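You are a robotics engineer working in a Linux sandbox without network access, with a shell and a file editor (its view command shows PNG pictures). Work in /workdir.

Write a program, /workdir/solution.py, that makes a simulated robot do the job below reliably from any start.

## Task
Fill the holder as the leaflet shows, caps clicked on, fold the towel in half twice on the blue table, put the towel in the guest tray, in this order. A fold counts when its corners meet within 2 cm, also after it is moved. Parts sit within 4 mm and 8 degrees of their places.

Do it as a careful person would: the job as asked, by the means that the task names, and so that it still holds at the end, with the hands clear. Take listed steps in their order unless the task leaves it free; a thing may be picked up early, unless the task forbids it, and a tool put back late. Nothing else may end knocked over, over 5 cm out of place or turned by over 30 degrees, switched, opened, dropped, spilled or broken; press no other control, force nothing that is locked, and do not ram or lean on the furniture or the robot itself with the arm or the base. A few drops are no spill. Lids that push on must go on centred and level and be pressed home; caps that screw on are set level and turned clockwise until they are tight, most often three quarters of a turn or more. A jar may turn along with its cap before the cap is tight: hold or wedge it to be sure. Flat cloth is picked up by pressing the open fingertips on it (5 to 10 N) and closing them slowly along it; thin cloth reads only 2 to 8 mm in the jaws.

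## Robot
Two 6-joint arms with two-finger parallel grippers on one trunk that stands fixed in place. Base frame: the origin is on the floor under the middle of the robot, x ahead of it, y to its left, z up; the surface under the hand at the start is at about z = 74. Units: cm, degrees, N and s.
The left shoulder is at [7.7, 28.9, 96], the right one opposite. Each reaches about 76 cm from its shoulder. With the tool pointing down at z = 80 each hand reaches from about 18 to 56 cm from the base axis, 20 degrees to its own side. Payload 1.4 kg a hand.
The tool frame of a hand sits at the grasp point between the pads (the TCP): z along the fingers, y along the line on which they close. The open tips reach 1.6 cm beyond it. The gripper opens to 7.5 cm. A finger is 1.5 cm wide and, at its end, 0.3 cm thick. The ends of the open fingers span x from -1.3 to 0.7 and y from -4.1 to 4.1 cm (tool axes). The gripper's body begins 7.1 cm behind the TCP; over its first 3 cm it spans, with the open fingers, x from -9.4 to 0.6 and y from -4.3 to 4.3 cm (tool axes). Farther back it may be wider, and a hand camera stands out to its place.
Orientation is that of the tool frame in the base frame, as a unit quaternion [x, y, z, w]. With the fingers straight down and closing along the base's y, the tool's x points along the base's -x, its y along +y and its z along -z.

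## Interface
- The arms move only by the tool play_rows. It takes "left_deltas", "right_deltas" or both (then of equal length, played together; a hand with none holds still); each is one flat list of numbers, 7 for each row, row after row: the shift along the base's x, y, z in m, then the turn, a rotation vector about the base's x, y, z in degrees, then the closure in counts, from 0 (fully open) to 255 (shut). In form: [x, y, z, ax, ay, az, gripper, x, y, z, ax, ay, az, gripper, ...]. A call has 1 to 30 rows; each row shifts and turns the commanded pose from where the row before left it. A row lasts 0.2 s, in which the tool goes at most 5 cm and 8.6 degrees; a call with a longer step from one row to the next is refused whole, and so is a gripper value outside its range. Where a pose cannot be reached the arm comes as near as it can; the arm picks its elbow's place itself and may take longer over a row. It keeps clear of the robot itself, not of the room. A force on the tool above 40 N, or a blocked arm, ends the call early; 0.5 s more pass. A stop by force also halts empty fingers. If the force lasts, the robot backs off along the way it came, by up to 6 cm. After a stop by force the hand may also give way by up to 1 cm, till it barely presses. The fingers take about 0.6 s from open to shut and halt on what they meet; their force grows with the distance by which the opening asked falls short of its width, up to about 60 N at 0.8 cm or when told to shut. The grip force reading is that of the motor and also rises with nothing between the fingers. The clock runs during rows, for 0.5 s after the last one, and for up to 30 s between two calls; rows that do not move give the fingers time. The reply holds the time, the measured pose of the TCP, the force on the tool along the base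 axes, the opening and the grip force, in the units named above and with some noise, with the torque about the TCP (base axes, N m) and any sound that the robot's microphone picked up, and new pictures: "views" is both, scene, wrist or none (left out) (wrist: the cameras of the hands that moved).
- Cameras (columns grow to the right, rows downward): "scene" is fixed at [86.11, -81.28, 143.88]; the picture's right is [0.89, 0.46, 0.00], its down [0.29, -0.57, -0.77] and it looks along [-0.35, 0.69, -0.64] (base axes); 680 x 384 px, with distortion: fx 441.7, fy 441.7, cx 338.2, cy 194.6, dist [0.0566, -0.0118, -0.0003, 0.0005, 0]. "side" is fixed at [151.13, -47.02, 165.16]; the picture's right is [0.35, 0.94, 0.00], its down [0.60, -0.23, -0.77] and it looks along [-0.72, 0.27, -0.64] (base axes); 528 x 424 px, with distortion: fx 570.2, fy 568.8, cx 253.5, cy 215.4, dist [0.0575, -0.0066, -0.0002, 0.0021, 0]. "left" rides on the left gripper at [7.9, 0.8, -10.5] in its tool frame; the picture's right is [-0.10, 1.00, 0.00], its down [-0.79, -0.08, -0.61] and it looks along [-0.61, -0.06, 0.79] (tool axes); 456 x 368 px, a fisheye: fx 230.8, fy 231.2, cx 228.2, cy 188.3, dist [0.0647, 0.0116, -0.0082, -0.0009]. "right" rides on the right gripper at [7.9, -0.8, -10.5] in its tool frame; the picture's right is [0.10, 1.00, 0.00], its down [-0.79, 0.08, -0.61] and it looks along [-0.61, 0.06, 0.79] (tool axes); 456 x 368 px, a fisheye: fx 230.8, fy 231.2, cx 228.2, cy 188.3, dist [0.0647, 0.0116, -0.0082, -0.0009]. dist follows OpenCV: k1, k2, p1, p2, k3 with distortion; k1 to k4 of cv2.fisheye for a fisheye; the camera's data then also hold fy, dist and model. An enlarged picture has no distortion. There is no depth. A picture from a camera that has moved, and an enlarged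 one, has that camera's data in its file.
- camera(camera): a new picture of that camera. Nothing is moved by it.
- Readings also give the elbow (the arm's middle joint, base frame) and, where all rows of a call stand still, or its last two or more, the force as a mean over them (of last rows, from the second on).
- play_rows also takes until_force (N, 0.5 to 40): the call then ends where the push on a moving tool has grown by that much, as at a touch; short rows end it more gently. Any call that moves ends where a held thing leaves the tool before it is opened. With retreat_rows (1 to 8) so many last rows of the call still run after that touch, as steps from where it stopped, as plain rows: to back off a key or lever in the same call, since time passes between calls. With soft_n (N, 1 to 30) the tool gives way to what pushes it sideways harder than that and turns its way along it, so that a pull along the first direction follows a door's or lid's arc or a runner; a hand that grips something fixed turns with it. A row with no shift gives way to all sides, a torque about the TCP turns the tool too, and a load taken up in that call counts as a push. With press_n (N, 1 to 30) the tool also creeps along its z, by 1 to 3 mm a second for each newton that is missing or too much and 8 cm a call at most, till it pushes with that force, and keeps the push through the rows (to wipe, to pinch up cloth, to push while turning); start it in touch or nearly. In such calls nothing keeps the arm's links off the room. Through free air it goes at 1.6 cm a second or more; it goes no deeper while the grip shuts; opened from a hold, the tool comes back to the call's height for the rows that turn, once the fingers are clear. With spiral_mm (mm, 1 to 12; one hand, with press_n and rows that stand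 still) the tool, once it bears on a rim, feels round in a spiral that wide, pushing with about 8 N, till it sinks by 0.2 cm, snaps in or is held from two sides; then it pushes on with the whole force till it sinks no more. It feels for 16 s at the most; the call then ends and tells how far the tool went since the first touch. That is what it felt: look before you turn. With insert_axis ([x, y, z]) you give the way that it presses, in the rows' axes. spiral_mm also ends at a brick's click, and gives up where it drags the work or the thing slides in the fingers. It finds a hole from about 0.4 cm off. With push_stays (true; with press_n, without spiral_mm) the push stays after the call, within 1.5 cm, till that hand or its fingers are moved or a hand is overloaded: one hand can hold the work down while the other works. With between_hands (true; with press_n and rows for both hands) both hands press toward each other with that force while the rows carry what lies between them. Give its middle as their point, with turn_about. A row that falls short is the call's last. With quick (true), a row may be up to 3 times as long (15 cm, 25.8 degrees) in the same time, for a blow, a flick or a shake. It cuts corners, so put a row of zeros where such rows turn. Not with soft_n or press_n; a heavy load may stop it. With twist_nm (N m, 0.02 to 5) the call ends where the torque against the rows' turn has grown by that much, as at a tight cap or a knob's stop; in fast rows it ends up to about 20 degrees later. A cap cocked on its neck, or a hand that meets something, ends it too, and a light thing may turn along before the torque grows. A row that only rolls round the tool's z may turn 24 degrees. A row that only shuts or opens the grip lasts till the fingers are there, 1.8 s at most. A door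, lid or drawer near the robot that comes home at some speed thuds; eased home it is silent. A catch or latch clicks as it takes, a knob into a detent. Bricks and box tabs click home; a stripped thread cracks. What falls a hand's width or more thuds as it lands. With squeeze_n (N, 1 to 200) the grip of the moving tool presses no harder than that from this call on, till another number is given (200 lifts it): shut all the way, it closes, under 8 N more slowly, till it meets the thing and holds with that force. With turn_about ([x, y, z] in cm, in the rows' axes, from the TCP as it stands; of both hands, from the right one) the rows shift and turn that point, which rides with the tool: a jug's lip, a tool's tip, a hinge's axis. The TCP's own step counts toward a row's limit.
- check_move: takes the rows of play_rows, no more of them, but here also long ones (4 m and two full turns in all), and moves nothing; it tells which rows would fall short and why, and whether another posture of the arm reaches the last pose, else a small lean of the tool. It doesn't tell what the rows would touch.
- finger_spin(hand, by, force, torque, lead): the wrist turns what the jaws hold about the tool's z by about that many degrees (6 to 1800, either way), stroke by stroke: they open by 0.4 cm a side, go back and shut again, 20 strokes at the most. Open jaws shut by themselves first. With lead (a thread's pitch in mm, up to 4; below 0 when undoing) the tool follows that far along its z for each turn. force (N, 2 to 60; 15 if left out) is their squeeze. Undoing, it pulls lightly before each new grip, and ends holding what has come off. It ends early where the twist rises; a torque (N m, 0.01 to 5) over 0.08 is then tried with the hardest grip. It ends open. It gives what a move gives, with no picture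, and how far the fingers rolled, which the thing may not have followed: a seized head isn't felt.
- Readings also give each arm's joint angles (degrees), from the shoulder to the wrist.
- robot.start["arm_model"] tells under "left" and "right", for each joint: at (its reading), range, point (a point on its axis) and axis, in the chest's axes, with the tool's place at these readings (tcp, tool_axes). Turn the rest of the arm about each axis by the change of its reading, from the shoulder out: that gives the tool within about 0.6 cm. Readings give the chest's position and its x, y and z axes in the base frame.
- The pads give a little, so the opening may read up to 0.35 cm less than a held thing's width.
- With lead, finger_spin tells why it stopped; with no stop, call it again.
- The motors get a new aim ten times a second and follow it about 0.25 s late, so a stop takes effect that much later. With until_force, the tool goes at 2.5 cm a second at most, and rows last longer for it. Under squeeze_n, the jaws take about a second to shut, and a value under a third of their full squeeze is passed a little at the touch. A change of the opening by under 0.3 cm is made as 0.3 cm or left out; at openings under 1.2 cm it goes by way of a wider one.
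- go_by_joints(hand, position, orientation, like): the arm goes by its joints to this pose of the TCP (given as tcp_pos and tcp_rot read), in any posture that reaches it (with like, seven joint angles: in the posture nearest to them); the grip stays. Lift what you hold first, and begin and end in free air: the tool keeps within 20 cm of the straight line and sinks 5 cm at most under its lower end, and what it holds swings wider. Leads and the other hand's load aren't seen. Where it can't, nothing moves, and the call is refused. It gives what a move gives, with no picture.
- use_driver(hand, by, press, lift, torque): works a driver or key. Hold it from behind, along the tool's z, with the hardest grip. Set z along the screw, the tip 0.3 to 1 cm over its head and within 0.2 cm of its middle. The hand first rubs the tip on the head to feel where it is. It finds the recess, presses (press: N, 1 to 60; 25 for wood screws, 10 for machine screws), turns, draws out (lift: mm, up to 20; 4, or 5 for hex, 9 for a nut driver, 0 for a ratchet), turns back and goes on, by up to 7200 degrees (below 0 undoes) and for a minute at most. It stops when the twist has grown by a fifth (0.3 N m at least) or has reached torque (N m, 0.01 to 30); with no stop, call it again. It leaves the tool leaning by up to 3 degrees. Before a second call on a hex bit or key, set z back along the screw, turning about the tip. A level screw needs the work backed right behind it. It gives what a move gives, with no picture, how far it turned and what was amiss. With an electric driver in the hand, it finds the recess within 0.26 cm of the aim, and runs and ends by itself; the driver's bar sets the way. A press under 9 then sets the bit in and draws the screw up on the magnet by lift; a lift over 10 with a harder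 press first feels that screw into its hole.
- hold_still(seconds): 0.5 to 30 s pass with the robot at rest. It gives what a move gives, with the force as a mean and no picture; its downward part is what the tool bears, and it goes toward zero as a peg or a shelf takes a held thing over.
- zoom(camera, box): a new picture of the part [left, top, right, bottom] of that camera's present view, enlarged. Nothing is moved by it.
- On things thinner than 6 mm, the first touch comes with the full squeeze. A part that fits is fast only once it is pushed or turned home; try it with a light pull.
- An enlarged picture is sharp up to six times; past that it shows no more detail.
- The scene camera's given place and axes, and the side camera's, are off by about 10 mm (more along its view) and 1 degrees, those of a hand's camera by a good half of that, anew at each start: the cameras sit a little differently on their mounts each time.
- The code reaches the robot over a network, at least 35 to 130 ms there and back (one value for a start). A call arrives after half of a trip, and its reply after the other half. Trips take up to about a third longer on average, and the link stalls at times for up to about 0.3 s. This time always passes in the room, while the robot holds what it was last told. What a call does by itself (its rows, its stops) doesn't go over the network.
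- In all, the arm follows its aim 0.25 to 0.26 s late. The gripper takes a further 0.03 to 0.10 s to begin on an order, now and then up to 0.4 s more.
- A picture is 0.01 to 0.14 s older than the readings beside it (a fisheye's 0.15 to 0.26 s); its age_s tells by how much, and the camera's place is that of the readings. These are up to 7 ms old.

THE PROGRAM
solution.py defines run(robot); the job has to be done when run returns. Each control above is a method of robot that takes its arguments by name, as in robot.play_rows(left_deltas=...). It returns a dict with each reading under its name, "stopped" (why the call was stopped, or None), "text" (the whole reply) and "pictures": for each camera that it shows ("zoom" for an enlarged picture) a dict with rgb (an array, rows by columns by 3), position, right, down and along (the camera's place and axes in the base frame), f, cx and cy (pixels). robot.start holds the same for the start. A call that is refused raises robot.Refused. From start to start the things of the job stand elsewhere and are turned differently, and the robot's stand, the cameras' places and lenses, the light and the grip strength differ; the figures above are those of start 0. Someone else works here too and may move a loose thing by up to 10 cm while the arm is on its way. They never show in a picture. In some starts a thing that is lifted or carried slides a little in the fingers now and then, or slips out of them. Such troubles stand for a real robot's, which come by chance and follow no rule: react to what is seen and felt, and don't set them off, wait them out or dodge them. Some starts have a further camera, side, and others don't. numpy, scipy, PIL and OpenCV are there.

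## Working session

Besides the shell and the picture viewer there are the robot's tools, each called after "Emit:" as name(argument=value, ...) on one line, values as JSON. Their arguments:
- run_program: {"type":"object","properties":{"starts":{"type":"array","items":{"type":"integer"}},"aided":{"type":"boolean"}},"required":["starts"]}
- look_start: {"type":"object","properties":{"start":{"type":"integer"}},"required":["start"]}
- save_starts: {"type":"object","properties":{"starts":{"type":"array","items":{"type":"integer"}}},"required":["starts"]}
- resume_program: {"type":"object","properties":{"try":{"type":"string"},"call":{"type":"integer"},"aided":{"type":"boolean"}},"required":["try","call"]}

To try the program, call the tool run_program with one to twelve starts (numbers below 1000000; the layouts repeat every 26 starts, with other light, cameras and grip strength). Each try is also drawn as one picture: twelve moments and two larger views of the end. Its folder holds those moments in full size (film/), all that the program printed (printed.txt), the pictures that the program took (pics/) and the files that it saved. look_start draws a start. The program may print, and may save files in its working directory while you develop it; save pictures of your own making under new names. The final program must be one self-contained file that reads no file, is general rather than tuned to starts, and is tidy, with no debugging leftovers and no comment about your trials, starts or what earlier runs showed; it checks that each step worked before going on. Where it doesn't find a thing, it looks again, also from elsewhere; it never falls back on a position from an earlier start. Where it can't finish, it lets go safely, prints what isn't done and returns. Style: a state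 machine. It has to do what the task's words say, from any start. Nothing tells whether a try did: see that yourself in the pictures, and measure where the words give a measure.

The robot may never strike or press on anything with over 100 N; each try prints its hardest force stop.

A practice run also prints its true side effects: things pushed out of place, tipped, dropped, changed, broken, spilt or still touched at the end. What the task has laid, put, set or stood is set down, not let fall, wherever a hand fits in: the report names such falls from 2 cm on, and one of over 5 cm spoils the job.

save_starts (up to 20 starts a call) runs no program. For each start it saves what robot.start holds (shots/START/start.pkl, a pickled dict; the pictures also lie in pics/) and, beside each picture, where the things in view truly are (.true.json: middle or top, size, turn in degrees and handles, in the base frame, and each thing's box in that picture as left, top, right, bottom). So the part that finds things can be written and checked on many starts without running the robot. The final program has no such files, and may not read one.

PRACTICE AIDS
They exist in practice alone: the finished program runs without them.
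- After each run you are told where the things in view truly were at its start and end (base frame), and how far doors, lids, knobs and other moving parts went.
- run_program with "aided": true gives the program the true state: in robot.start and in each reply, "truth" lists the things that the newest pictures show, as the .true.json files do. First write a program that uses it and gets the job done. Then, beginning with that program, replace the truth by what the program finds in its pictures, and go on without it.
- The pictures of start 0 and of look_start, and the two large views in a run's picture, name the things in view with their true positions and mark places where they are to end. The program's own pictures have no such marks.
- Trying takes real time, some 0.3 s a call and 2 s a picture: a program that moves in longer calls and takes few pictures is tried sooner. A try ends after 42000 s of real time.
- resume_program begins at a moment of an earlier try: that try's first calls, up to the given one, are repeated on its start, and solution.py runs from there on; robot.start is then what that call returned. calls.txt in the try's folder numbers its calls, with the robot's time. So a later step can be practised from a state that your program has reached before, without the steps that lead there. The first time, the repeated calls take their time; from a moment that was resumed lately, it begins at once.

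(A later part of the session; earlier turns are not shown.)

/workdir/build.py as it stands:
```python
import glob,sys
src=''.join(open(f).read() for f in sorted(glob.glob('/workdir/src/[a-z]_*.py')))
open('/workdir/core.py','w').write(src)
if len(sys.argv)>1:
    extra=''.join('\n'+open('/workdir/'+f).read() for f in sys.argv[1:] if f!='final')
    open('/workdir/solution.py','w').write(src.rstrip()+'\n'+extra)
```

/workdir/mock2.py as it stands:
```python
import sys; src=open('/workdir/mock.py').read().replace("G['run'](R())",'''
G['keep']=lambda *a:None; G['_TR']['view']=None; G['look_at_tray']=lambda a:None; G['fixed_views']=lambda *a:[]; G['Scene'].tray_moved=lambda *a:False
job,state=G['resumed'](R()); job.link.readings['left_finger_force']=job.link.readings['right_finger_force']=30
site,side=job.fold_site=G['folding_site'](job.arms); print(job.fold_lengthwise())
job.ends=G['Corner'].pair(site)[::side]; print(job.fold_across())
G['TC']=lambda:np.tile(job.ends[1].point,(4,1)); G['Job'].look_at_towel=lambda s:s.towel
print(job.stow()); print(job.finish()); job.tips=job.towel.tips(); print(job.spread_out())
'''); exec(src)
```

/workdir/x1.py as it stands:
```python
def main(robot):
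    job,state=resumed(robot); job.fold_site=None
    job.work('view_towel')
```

```bash
cd /workdir && grep -n "look" mock.py mock2.py | cut -c1-200; cat > q32.py <<'E'
import glob,re
n=0
for d in sorted(glob.glob('runs/0*')):
    try: t=open(d+'/log.txt').read()
    except Exception: continue
    if '== survey' not in t: continue
    h=t.split('== inspect')[0]; n+=1
    drops=len(re.findall(r'TROUBLE.*(left the tool|slipped|lost)',h)); done='== inspect' in t
    if drops or not done: print(d[5:],'drops',drops,'searches',h.count('== search'),'picks',h.count('== pick'),'OK' if done else 'FAIL',end=' | ')
print(n)
E
python q32.py; sed -n '215,$p' src/f_holder.py
```

```text
mock.py:22:G['_call']=call; G['Arm'].look=lambda s:None; G['shot']=lambda *a,**k:None; G['zoomin']=G['zoomtip']=lambda *a,**k:None; G['_snap']=lambda *a:None
mock2.py:2:G['keep']=lambda *a:None; G['_TR']['view']=None; G['look_at_tray']=lambda a:None; G['fixed_views']=lambda *a:[]; G['Scene'].tray_moved=lambda *a:False
mock2.py:6:G['TC']=lambda:np.tile(job.ends[1].point,(4,1)); G['Job'].look_at_towel=lambda s:s.towel
013_start18 drops 0 searches 0 picks 6 FAIL | 013_start9 drops 0 searches 0 picks 1 FAIL | 014_start0 drops 0 searches 0 picks 1 FAIL | 014_start18 drops 0 searches 0 picks 2 FAIL | 016_start0 drops 1 searches 41 picks 5 FAIL | 016_start1 drops 0 searches 0 picks 1 FAIL | 016_start10 drops 0 searches 0 picks 4 FAIL | 016_start11 drops 0 searches 0 picks 4 FAIL | 016_start2 drops 0 searches 1 picks 1 FAIL | 016_start3 drops 0 searches 0 picks 2 FAIL | 016_start4 drops 0 searches 5 picks 9 FAIL | 016_start5 drops 0 searches 0 picks 1 FAIL | 016_start6 drops 0 searches 0 picks 1 FAIL | 016_start7 drops 0 searches 0 picks 1 FAIL | 016_start8 drops 0 searches 0 picks 2 FAIL | 016_start9 drops 0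 searches 0 picks 6 FAIL | 017_start0 drops 0 searches 0 picks 7 FAIL | 017_start1 drops 0 searches 0 picks 9 FAIL | 017_start10 drops 0 searches 0 picks 9 FAIL | 017_start11 drops 0 searches 39 picks 11 FAIL | 017_start2 drops 0 searches 1 picks 10 FAIL | 017_start3 drops 0 searches 0 picks 9 FAIL | 017_start4 drops 0 searches 28 picks 9 FAIL | 017_start5 drops 0 searches 3 picks 11 FAIL | 017_start6 drops 0 searches 0 picks 9 FAIL | 017_start7 drops 0 searches 4 picks 12 FAIL | 017_start8 drops 0 searches 0 picks 9 FAIL | 017_start9 drops 0 searches 0 picks 11 FAIL | 018_start12 drops 0 searches 0 picks 10 FAIL | 018_start13 drops 0 searches 1 picks 10 FAIL | 018_start14 drops 0 searches 0 picks 9 FAIL | 018_start15 drops 0 searches 0 picks 9 FAIL | 018_start16 drops 0 searches 41 picks 9 FAIL | 018_start17 drops 0 searches 0 picks 9 FAIL | 018_start18 drops 0 searches 38 picks 0 FAIL | 018_start19 drops 0 searches 0 picks 9 FAIL | 018_start20 drops 1 searches 3 picks 12 FAIL | 018_start21 drops 0 searches 0 picks 9 FAIL | 018_start22 drops 0 searches 0 picks 9 FAIL | 018_start23 drops 1 searches 0 picks 10 FAIL | 023_start0 drops 0 searches 0 picks 9 FAIL | 023_start11 drops 0 searches 0 picks 10 FAIL | 023_start16 drops 0 searches 0 picks 10 FAIL | 023_start18 drops 0 searches 0 picks 4 FAIL | 023_start24 drops 0 searches 41 picks 8 FAIL | 023_start25 drops 1 searches 5 picks 10 FAIL | 023_start29 drops 0 searches 0 picks 11 FAIL | 023_start38 drops 0 searches 0 picks 15 FAIL | 023_start4 drops 0 searches 0 picks 8 FAIL | 023_start45 drops 0 searches 0 picks 9 FAIL | 023_start7 drops 0 searches 0 picks 9 FAIL | 023_start8 drops 0 searches 0 picks 9 FAIL | 056_start52 drops 2 searches 5 picks 12 OK | 056_start70 drops 1 searches 3 picks 11 OK | 056_start76 drops 1 searches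 12 picks 109 OK | 057_start81 drops 0 searches 15 picks 12 FAIL | 057_start87 drops 1 searches 51 picks 9 FAIL | 057_start91 drops 1 searches 2 picks 10 OK | 058_start107 drops 1 searches 2 picks 12 OK | 058_start118 drops 0 searches 0 picks 4 FAIL | 060_start130 drops 2 searches 0 picks 15 FAIL | 060_start137 drops 2 searches 4 picks 12 OK | 062_start156 drops 1 searches 2 picks 11 OK | 062_start165 drops 0 searches 46 picks 15 FAIL | 064_start170 drops 3 searches 7 picks 13 OK | 079_start196 drops 2 searches 51 picks 10 FAIL | 136

def check_load(arm):
    """Looks whether the held thing is still there and whether it has slid down between the fingers."""
    kind, view = arm.load.kind, arm.look()
    if arm.gap < width_of(kind) - 0.9:
        raise Trouble(f'the {NAMES[kind]} has left the fingers')
    held = arm.pose @ arm.grasp
    freedom = np.c_[[-UP, 0.02 * arm.pose[:3, 1]], np.zeros((2, 3))]
    fits = [fit_outline(view, shape_of(kind), raised(held, -slide), freedom, 0.5) for slide in (0, 0.6, 1.2)]
    pose, quality, spread = max(fits, key=lambda fit: np.linalg.eigvalsh(fit[2])[0])
    slide = held[2, 3] - pose[2, 3]
    plain_to_see = unit(view.eye - place(held))[2] < 0.9 and quality > 0.25 and np.linalg.eigvalsh(spread)[0] > 3
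    if plain_to_see and 0.25 < abs(slide) < 1.5:
        arm.grasp = inverse(arm.pose) @ raised(held, -slide)


def let_go(arm, margin=1.0):
    arm.grip(width_of(arm.load.kind) + margin)
    arm.load = None


def load_foot(arm):
    return place(arm.pose @ arm.grasp)


def bring(way, target):
    """Carries the load over a target, which may change with each look. Gives the pose at an offset from it."""
    arm, planned = way.arm, target()

    def over(offset):
        if norm(target() - planned) > 2:
            raise Trouble('the holder has been moved')
        return resting(arm.load.kind, target() + offset, *way.put) @ inverse(arm.grasp)

    arm.travel(arm.lifted(over(3.5 * UP), arm.gap))
    check_load(arm)
    return over


def set_down(way):
    arm, kind = way.arm, way.thing.kind
    over = bring(way, lambda: way.target)
    arm.approach(over(1.5 * UP))
    arm.line(over(-0.3 * UP), 0.5)
    middle = carry(arm.pose @ arm.grasp, middle_of(kind))
    thing = arm.scene.add(kind, middle, 1.3, 1.0, *way.put)
    thing.failures, thing.votes = way.thing.failures, 1
    let_go(arm, 2.4)
    arm.rise()
    arm.look()


def feel_round(way, pose_at, middle):
    """Bears lightly on the rim and feels round its middle in a growing spiral. Tells whether the load has sunk in.

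    The spiral is kept centred against the slide that a soft wrist gives. A cap that sinks far off lies beside the neck.
    """
    arm, heights, ahead, slide, spiral = way.arm, [], level(way.put[0]), 0.0, [0 * UP]
    arm.line(pose_at(0 * UP), 0.4)
    for stroke in range(7):
        miss = load_foot(arm) - middle
        heights.append(miss[2])
        if way.snapped or heights[-1] < np.clip(max(heights) - 0.45, -0.65 + 0.1 * (stroke > 0), -0.38):
            return way.snapped or arm.load.kind != CAP or norm(miss[:2]) < 0.7
        slide = np.clip(slide + 0.7 * (miss - spiral[-1]) @ ahead, -0.8, 0.8)
        turns = stroke + np.arange(1, 7) / 6
        spiral = carry(turn(2, way.put[0]), level(180 - 270 * turns) * (1, 1.5, 0) * (0.3 + 0.1 * turns[:, None]))
        if stroke < 6:
            arm.pass_by([pose_at(offset - slide * ahead) for offset in spiral])
    return False


def fit_in(way, target, depth):
    """Lowers the load into (or over) an opening of this depth. Gives the pose in which it would be home."""
    arm, over = way.arm, bring(way, target)
    for start in carry(turn(2, way.put[0]), STARTS) + depth * UP:
        arm.approach(over(start + 1.5 * UP))
        arm.look()
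        arm.approach(over(start + 0.6 * UP), 0.7)
        sunk = feel_round(way, lambda offset: over(start + offset - 1.1 * UP), target() + depth * UP)
        arm.scene.renew_holder(sigma=0.15)
        if sunk:
            arm.line(over((depth - 1) * UP), 0.5)
            return over(0 * UP)
        arm.line(arm.lifted(over(start + 3 * UP), arm.gap))
        check_load(arm)
    raise Trouble(f'the {NAMES[arm.load.kind]} does not go into its place')


def seat_bottle(way):
    arm, scene, kind = way.arm, way.arm.scene, way.thing.kind
    arm.line(raised(fit_in(way, lambda: scene.hole(kind), HOLDER_TOP - SEAT_Z), -0.1), 0.5)
    scene.add(kind, scene.hole(kind), 2.0, 0.15).seated = True
    let_go(arm)
    arm.rise()
    arm.look()


def press_cap(way, bottle):
    """Sets the cap over the neck and bears down on it, harder and harder, till it snaps."""
    arm, scene = way.arm, way.arm.scene
    fit_in(way, lambda: scene.foot(bottle) + CAP_SEAT * UP, 1.0)
    touching, foot, force = arm.read_pose, load_foot(arm), 0
    while force < 34 and not way.snapped and norm(load_foot(arm) - foot) < 0.5 + 0.065 * force:
        harder = force + (10 if force == 0 else 5)
        arm.push(touching, foot, (force, harder))
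        force = harder
    if force:
        arm.push(touching, foot, (force, 0))
    scene.renew_holder()
    if not way.snapped:
        raise Trouble(f'the cap does not snap onto the {NAMES[bottle.kind]}')
    bottle.capped = True
    let_go(arm)
    arm.rise()
    arm.look()
```

```bash
cd /workdir && sed -n 1,60p mock.py && ls && wc -l src/*.py && df -h . | tail -1
```

```text
"""kinematic dry run of solution.py from the snapshot in resume.txt:  python mock.py RUN CALL"""
import sys,os,pickle,runpy,numpy as np
run,n=sys.argv[1],int(sys.argv[2]); d='/workdir/runs/mock_'+run.split('_')[1]; os.makedirs(d,exist_ok=True)
C=pickle.load(open(f'/workdir/runs/{run}/calls.pkl','rb')); tr=[c[2]['truth'] for c in C if c[2].get('truth')][-1]
tr2=[c[2]['truth'] for c in pickle.load(open(f'/workdir/runs/{os.environ.get("TR",run)}/calls.pkl','rb')) if c[2].get('truth')][-1]
os.chdir(d); G=runpy.run_path('/workdir/solution.py'); G=G['run'].__globals__
class R:
    class Refused(Exception): pass
    start={**next(c[2] for c in C[:n][::-1] if 'left_tcp_pos' in c[2]),'truth':tr}
def call(self,control,**k):
    r=self.readings; out=dict(stopped=None,text='',time_s=0,truth=tr if len(G['_CALLS'])<int(os.environ.get('AT',0)) else tr2)
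    for h in G['HANDS']:
        if h+'_deltas' in k:
            P=G['shift'](r[h+'_tcp_pos']); P[:3,:3]=G['Rotation'].from_quat(r[h+'_tcp_rot']).as_matrix()
            rows=np.reshape(k[h+'_deltas'],(-1,7))
            assert (np.linalg.norm(rows[:,:3],axis=1)<=.05).all() and (np.linalg.norm(rows[:,3:6],axis=1)<=8.6).all(),'row too long'
            for row in rows: P=G['stepped'](P,row[:6]*G['ROW_UNITS'])
            lk=G['Linkage'](h); a=lk.solve(P)[0]; s=lk.side
            r[h+'_joint angles']=[-s*a[0],a[1],0,a[2]+90,a[3]+90,s*a[4]+90,s*a[5]]
            r[h+'_tcp_pos']=P[:3,3]; r[h+'_tcp_rot']=G['Rotation'].from_matrix(P[:3,:3]).as_quat(); r[h+'_finger_gap']=max(.4,7.5*(1-rows[-1,6]/255))
    return {**r,**out,'pictures':{}}
G['_call']=call; G['Arm'].look=lambda s:None; G['shot']=lambda *a,**k:None; G['zoomin']=G['zoomtip']=lambda *a,**k:None; G['_snap']=lambda *a:None
def _f(s,*a,**k): return G['Corner'](s.pose,s.side,1.0)
G['Corner'].fitted=_f; G['film']=lambda *a:None; G['release']=G['_release']; G['Footprint'].still_there=lambda *a:True
G['Job'].view_towel=lambda s:'finish'; G['holds_cloth']=lambda a:a.closure>250
G['run'](R())
FILM
__pycache__
base.py
build.py
cal1.py
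cal2.py
cal_obs.pkl
colstat.py
core.py
cs.py
cy.py
dev.py
e1.py
ed.py
f1.py
f2.py
ft.py
ft2.py
go1
hdr.py
lay.py
lg
lk.py
log.txt
lw
map.py
mj.py
mjall
mk.py
mock.py
mock2.py
mont.py
ms.py
mv.py
old.txt
old_g_towel.py
p1.py
p10.py
p11.py
p12.py
p13.py
p2.py
p3.py
p4.py
p5.py
p6.py
p7.py
p8.py
p9.py
pf.py
pics
q1.py
q10.py
q11.py
q12.py
q13.py
q14.py
q15.py
q16.py
q17.py
q18.py
q19.py
q2.py
q20.py
q21.py
q22.py
q23.py
q24.py
q25.py
q26.py
q27.py
q28.py
q29.py
q3.py
q30.py
q31.py
q32.py
q4.py
q5.py
q6.py
q7.py
q8.py
q9.py
r1.py
r2.py
r3.py
r3all
r4.py
resume.txt
rp.py
runs
s1.py
s10.py
s11.py
s12.py
s13.py
s14.py
s15.py
s16.py
s17.py
s18.py
s19.py
s2.py
s20.py
s21.py
s22.py
s23.py
s24.py
s3.py
s4.py
s5.py
s6.py
s7.py
s8.py
s9.py
see.py
sh1
shots
solution.py
src
src_016
src_058
src_061
src_062
src_063
src_078
st.py
start0
surveys.txt
t1.py
t2.py
tb.py
tb2.py
tb3.py
tl
tr.py
tw.py
v
variants.txt
vw.py
wh.py
x1.py
x2.py
x3.py
x4.py
x_fold1.py
x_transfer.py
xh.py
xv.py
   199 src/a_geometry.py
   421 src/b_vision.py
   172 src/c_calibration.py
   466 src/d_scene.py
   324 src/e_arm.py
   332 src/f_holder.py
   201 src/g_towel.py
   363 src/h_strokes.py
   323 src/i_folding.py
   317 src/j_job.py
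  3118 total
/dev/vda        252G   34G   48G  42% /
```

```bash
cd /workdir && cat src/j_job.py
```

```text
# ---------------------------------------------------------------------------------------------
# The state machine
# ---------------------------------------------------------------------------------------------

MOST_UNFOLDINGS = 50
MOST_TRIES = 4


class Job:
    def __init__(self, robot):
        self.link = Link(robot)
        self.scene, self.arms = unknown_scene(self.link)
        self.way = self.missing = None
        self.troubles = self.searches = self.picks = self.folds = self.refolds = self.tries = 0
        self.towel = self.tips = self.top = self.ends = self.open_side = self.laid_at = None
        self.spread_site = self.fold_site = self.lane = None
        self.unfoldings, self.let_go_at = [], []
        self.surveyed = self.shifted = False
        self.chance = np.random.default_rng(0)

    def survey(self):
        """Maps the table with all cameras and calibrates the arms on it."""
        scene, arms = self.scene, self.arms = unknown_scene(self.link)
        views = []
        for camera in self.link.fixed_cameras:
            views.append(scene.view(camera, self.link.picture(camera)))
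            scene.observe(views[-1])
        views += [arm.look() for arm in arms]
        for ahead in grid([45], [0, 25, -25], [TABLE_Z]):
            views += look_with_either(arms, ahead, 0.3) if scene.holder_mark is None else []
        if scene.holder_mark is None:
            raise Trouble('the holder is not to be seen')
        scene.find_fixtures(views)
        for arm in arms[::-1]:
            arm.other.park()
            holder = place(scene.holder)
            things = np.mean([scene.foot(thing) for thing in scene.things if thing.support > 0.45] or [holder], 0)
            targets = [things, holder] if arm.hand == 'left' else [holder, carry(scene.holder, [20, -12, 0])]
            views += filter(None, (look_at(arm, target) for target in (targets + [(things + holder) / 2]) * 2))
        scene.find_fixtures(views)
        if scene.table is None or scene.tray is None or len(scene.last_known) > 2:
            raise Trouble('the pictures give no clear map of the table')
        self.surveyed = True
        return 'choose'

    def target(self, kind):
        """Where a thing of this kind goes next, and the bottle that a cap would go on."""
        if kind != CAP:
            return self.scene.hole(kind), None
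        bottle = next(bottle for bottle in map(self.scene.seated, BOTTLES[3::-1]) if not bottle.capped)
        return self.scene.foot(bottle) + CAP_SEAT * UP, bottle

    def choose(self):
        """Bottles first, then caps; the far end of the holder before the near one."""
        scene = self.scene
        wanted = [kind for kind in BOTTLES[::-1] if not scene.seated(kind)]
        if not wanted and all(scene.seated(kind).capped for kind in BOTTLES[:4]):
            return 'inspect'
        self.missing = next((kind for kind in wanted or [CAP] if not scene.loose(kind)), None)
        if self.missing is not None:
            return 'search'
        ways = [plan_carry(self.arms, thing, *self.target(kind)) for kind in wanted or [CAP] for thing in scene.loose(kind)]
        ways = [way for way in ways if way]
        if not ways:
            raise Trouble('there is no way to grip the things that are left')
        self.way = min(ways, key=lambda way: way.cost - 6 * way.thing.kind + 5 * way.thing.failures)
        return 'pick' if self.picks < 60 else 'give_up'

    def search(self):
        self.searches += 1
        target = self.scene.place_to_search(self.missing)
        if (target is None or self.searches > 10) and self.missing == CAP and not self.shifted:
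            return 'shift_towel'
        if target is None or self.searches > 50:
            return 'give_up'
        look_with_either(self.arms, target, 0.3)
        return 'choose'

    def pick(self):
        self.picks += 1
        self.way.thing.failures += 1
        pick_up(self.way)
        return 'put'

    def put(self):
        if not self.way.final:
            set_down(self.way)
        elif self.way.thing.kind == CAP:
            press_cap(self.way, self.target(CAP)[1])
        else:
            seat_bottle(self.way)
        return 'choose'

    def recover(self):
        """After trouble: find out what the hands still hold, get clear of the work and look."""
        self.lay_towel_down()
        self.unfoldings.append('setback')
        for arm in self.arms:
            if arm.load and arm.gap < width_of(arm.load.kind) - 0.9:
                self.scene.lose(arm.load, load_foot(arm))
                arm.load = None
            if arm.load and self.way.snapped:
                self.target(CAP)[1].capped = True
                let_go(arm)
            arm.rise()
            if arm.load:
                return 'replan'
        return 'survey' if not self.surveyed else 'choose' if self.scene.sought else 'view_towel'

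    def lay_towel_down(self):
        """A towel that is left hanging might slide off the table, so one hand lays it out as after a shake."""
        holding = [arm for arm in self.arms if holds_cloth(arm)]
        hangs = self.lane is not None and any(nip_of(arm)[2] > TABLE_Z + 14 for arm in holding)
        course = plan_rescue(holding, self.lane) if hangs else None
        if course:
            course.arm.other.grip(4.2, 3)
            course.arm.other.park()
            sweep({course.arm: course.poses()})
            release([course.arm])
            self.laid_at, self.tries = self.lane.mean(0), MOST_TRIES
        elif any(map(pinching, self.arms)):
            put_down(list(filter(pinching, self.arms)))

    def replan(self):
        """The hand still holds its load: it tries once more, then sets the thing down to grip it anew."""
        way, arm = self.way, self.way.arm
        check_load(arm)
        target, bottle = self.target(arm.load.kind)
        held = {(arm, way.slant): (0, way.pick)}
        again = cheapest_carry(way.thing, held, target, grasp_options([arm], arm.load.kind, target, 1.0, [bottle]), True)
        if again is None or way.setbacks:
            again = relay([arm], way.thing, held) or relay([arm], way.thing, held, None, 90) or again
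        if again is None:
            raise Trouble(f'there is no place for the {NAMES[arm.load.kind]}')
        self.way, again.setbacks = again, way.setbacks + 1
        return 'put'

    def look_at_towel(self):
        scene = self.scene
        around = self.towel.middle if self.towel else scene.heap.mean(0) if len(scene.heap) else spot_towel(self.arms)
        around, self.laid_at = at_height(around, TABLE_Z) if self.laid_at is None else self.laid_at, None
        self.towel = survey_towel(self.arms, around, 2 ** self.folds)
        return self.towel

    def best_tips(self):
        """The towel's tips, those first that are most like corners; chance keeps a vain try from repeating."""
        return sorted(self.tips, key=lambda tip: self.chance.normal(0, 0.1) + 0.5 * self.just_held(tip)
                      - tip.likeness - norm(tip.point - self.towel.middle) / 25)

    def just_held(self, tip):
        return any(norm((tip.point - nip)[:2]) < 8 for nip in self.let_go_at)

    @property
    def stuck(self):
        """Whether the last two tries have both ended in a setback."""
        return self.unfoldings[-3:].count('setback') > 1

    def shift_towel(self):
        """A cap that is nowhere to be seen may lie under the towel."""
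        scene, towel = self.scene, self.look_at_towel()
        self.tips = towel.tips()
        lanes = carry(sites(scene, 28, 16)[0], [(8, 9, 0), (8, -9, 0)])
        lanes = lanes[np.argsort(abs(norm(lanes.mean(1) - towel.middle) - 30) + abs(scene.inset(lanes) - 19).max(1))[:3]]
        course = plan_shake(self.arms, self.best_tips(), lanes)
        if course is None:
            raise Trouble('no tip of the towel is within reach')
        shake_out(course, towel)
        self.shifted, self.laid_at = True, lanes[0].mean(0)
        scene.find_heap(self.look_at_towel().views + fixed_views(self.link, scene))
        scene.search_anew(CAP, towel.middle)
        return 'choose'

    def inspect(self):
        """Looks whether the holder is filled as it should be; from then on only the towel and the tray matter."""
        scene = self.scene
        views = [view for kind in (ORANGE, PINK) for view in look_with_either(self.arms, scene.hole(kind) + 4 * UP, 0.5)]
        for bottle in map(scene.seated, BOTTLES):
            if scene.absent(views, bottle):
                scene.lose(bottle, scene.foot(bottle))
                return 'choose'
        scene.things, scene.sought = [thing for thing in scene.things if thing.seated], ()
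        self.troubles, self.unfoldings = 0, []
        look_at_tray(self.arms)
        return 'view_towel'

    def view_towel(self):
        """Judges from the towel's outline how far the folding has got. An untidy towel is opened and folded again."""
        towel = self.look_at_towel()
        if self.scene.tray_moved(towel.views) or self.fold_site is None:
            self.spread_site, self.fold_site = spreading_site(self.arms), folding_site(self.arms)
            self.lane = shaking_lane(self.scene, *self.spread_site)
        self.tips, self.top = towel.tips(), None
        if self.folds:
            near_side, depth, length, least_depth = towel.box(self.open_side)
            self.ends = Corner.pair(near_side, length)[::self.fold_site[1]]
            in_tray = self.scene.within_tray(towel.points).min() > -2
            leeway = 1.5 + in_tray + 0.3 * self.refolds
            neat = least_depth > SHORT / 2 - 0.8 * leeway and depth < FOLDED_DEPTH + 0.7 * in_tray + leeway and self.tries < MOST_TRIES
            if neat and self.folds == 2 and abs(length - LONG / 2 - 0.5) < leeway:
                return 'finish' if in_tray else 'stow'
            if neat and abs(length - LONG - 1) < leeway:
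                self.folds = 1
                return 'fold_across'
            self.refolds += 1
            self.top = LAYER * np.clip(round(LONG * SHORT / towel.area), 2, 4) + TRAY_FLOOR * in_tray
        self.folds = self.tries = 0
        if len(self.unfoldings) >= MOST_UNFOLDINGS:
            return 'give_up'
        return 'shake_out' if self.top else 'fold_lengthwise'

    def shake_out(self):
        """A towel that is folded, or that has stayed doubled through an earlier shake, is taken by its top layer."""
        top = self.top or 2 * LAYER * (self.unfoldings.count('shake') % 2)
        tips = self.best_tips()
        course = plan_shake(self.arms, tips, [self.lane], top) or plan_shake(self.arms, tips, halves(self.lane), top)
        if course is None and self.unfoldings[-3:] == ['setback'] * 3:
            return 'give_up'
        if course is None:
            raise Trouble('no tip of the towel is within reach')
        self.unfoldings.append('shake')
        self.let_go_at = [place(course.poses()[0])]
        shake_out(course, self.towel)
        self.laid_at, self.let_go_at = self.lane.mean(0), []
        return 'view_towel'

    def spread_out(self):
        """Lifts the towel by two tips that lie far apart; those that hung lowest the last time are the surest."""
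        site, depth = self.spread_site
        least = 0.1 if self.unfoldings[-1:] == ['shake'] else 0.65
        pairs = [pair for pair in combinations(self.tips, 2) if norm(pair[0].point - pair[1].point) > SHORT + 3
                 and self.towel.promise(*pair) > (2 if all(map(self.just_held, pair)) else least)]
        uphill = site[:3, 0] * 0.03 * (self.unfoldings[-1:] != ['shake'])
        pairs.sort(key=lambda pair: (pair[0].point + pair[1].point) @ uphill - self.towel.promise(*pair) + self.chance.normal(0, 0.05))
        plans = (plan_spread(self.arms, pair, site) for pair in pairs)
        courses = next(filter(None, plans), None) if 'shake' in self.unfoldings[-5:] and not self.stuck else None
        if courses is None:
            return 'shake_out'
        self.unfoldings.append('spread')
        self.let_go_at = [place(course.poses()[0]) for course in courses]
        spread_out(courses, self.towel, site, depth)
        self.let_go_at = [nip_of(arm) for arm in self.arms]
        self.laid_at = carry(site, [depth / 2, 0, 0])
        return 'view_towel'

    def fold_lengthwise(self):
        site, flap_side = self.fold_site
        worth_trying = self.towel.area > 0.45 * LONG * SHORT and self.unfoldings[-3:] != ['fold'] * 3 and not self.stuck
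        least = 0.85 - 0.01 * len(self.unfoldings)
        plan = plan_fold(self.arms, self.towel, self.best_tips(), site, least) if worth_trying else None
        if plan is None:
            return 'spread_out'
        self.unfoldings.append('fold')
        edge = fold_lengthwise(*plan, site, flap_side, least + 0.1)
        if edge is None:
            lay_out(plan[0], *self.spread_site)
            self.let_go_at = [nip_of(arm) for arm in self.arms]
            self.laid_at = carry(self.spread_site[0], [SHORT / 2, 0, 0])
        else:
            self.folds, self.open_side, self.laid_at = 1, azimuth(edge[:3, 0]), carry(edge, [SHORT / 4, 0, 0])
        return 'view_towel'

    def fold_across(self):
        self.tries += 1
        fold_across(self.arms, *self.ends)
        self.tries = 0
        self.folds, self.laid_at = 2, carry(self.ends[1].pose, [SHORT / 4, -self.ends[1].side * LONG / 4, 0])
        return 'view_towel'

    def stow(self):
        corner = self.ends[1]
        self.tries += 1
        look_at_tray(self.arms)
        arm, stance = take_stack(self.arms, corner)
        self.open_side = lay_stack(arm, corner.side, stance)
        self.tries, self.laid_at = 0, place(self.scene.tray) + 0.8 * UP
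        return 'view_towel'

    def finish(self):
        self.withdraw()
        print('Done: the holder is filled and the folded towel lies in the tray.')

    def give_up(self):
        self.withdraw()
        for kind in BOTTLES:
            bottle = self.scene.seated(kind)
            if bottle is None:
                print(f'Not done: the {NAMES[kind]} is not in the holder.')
            if kind != PURPLE and not (bottle and bottle.capped):
                print(f'Not done: the {NAMES[kind]} has no cap on.')
        print(f'Not done: the towel does not lie folded in the tray; {self.folds} of its 2 folds are made.')

    def withdraw(self):
        """Sets down what the hands still hold and takes them away from the work."""
        for arm in self.arms:
            try:
                if arm.load or pinching(arm):
                    put_down([arm])
                arm.park()
            except Trouble as trouble:
                print(f'The {arm.hand} arm stays where it is: {trouble}.')

    STATES = ('survey', 'choose', 'search', 'pick', 'put', 'recover', 'replan', 'shift_towel', 'inspect', 'view_towel',
              'shake_out', 'spread_out', 'fold_lengthwise', 'fold_across', 'stow', 'finish', 'give_up')

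    def work(self, state):
        """Runs the states, each of which names the next one."""
        while state in self.STATES:
            try:
                state = getattr(self, state)()
            except Trouble as trouble:
                print(f'Setback in {state}: {trouble}.')
                self.troubles += 1
                state = 'recover' if self.troubles < (10 if self.scene.sought else 25) else 'give_up'


def run(robot):
    Job(robot).work('survey')
```

```bash
cd /workdir && python - <<'E'
s=open('mock.py').read()
s=s.replace("G['Arm'].look=lambda s:None;","import types; G['Arm'].look=lambda s:types.SimpleNamespace(label_at=lambda p:0);")
open('mock.py','w').write(s)
E
cat mock2.py; cat resume.txt; python build.py dev.py x1.py; time python mock2.py 058_start107 396 2>&1 | tail -20; cat x3.py
```

```text
import sys; src=open('/workdir/mock.py').read().replace("G['run'](R())",'''
G['keep']=lambda *a:None; G['_TR']['view']=None; G['look_at_tray']=lambda a:None; G['fixed_views']=lambda *a:[]; G['Scene'].tray_moved=lambda *a:False
job,state=G['resumed'](R()); job.link.readings['left_finger_force']=job.link.readings['right_finger_force']=30
site,side=job.fold_site=G['folding_site'](job.arms); print(job.fold_lengthwise())
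job.ends=G['Corner'].pair(site)[::side]; print(job.fold_across())
G['TC']=lambda:np.tile(job.ends[1].point,(4,1)); G['Job'].look_at_towel=lambda s:s.towel
print(job.stow()); print(job.finish()); job.tips=job.towel.tips(); print(job.spread_out())
'''); exec(src)
064_start168/snap/343.pkl
064_start180/snap/398.pkl
064_start170/snap/777.pkl
058_start107/snap/396.pkl
view_towel
view_towel
view_towel
Done: the holder is filled and the folded towel lies in the tray.
None
view_towel
_finish=Job.finish
def _fin(self):
    tell('FINISH real %.0f refolds %d unfoldings %d'%(_tm.time()-_T0,self.refolds,len(self.unfoldings)))
    if _tm.time()-_T0>_CAP-600: return _finish(self)
    self.tries=4; self.refolds=-1; self.unfoldings=[]; self.troubles=0; self.laid_at=place(self.scene.tray)+0.8*UP
    return 'view_towel'
Job.finish=_fin
_CAP=3000
real	0m17.138s
user	0m15.853s
sys	0m1.441s
```

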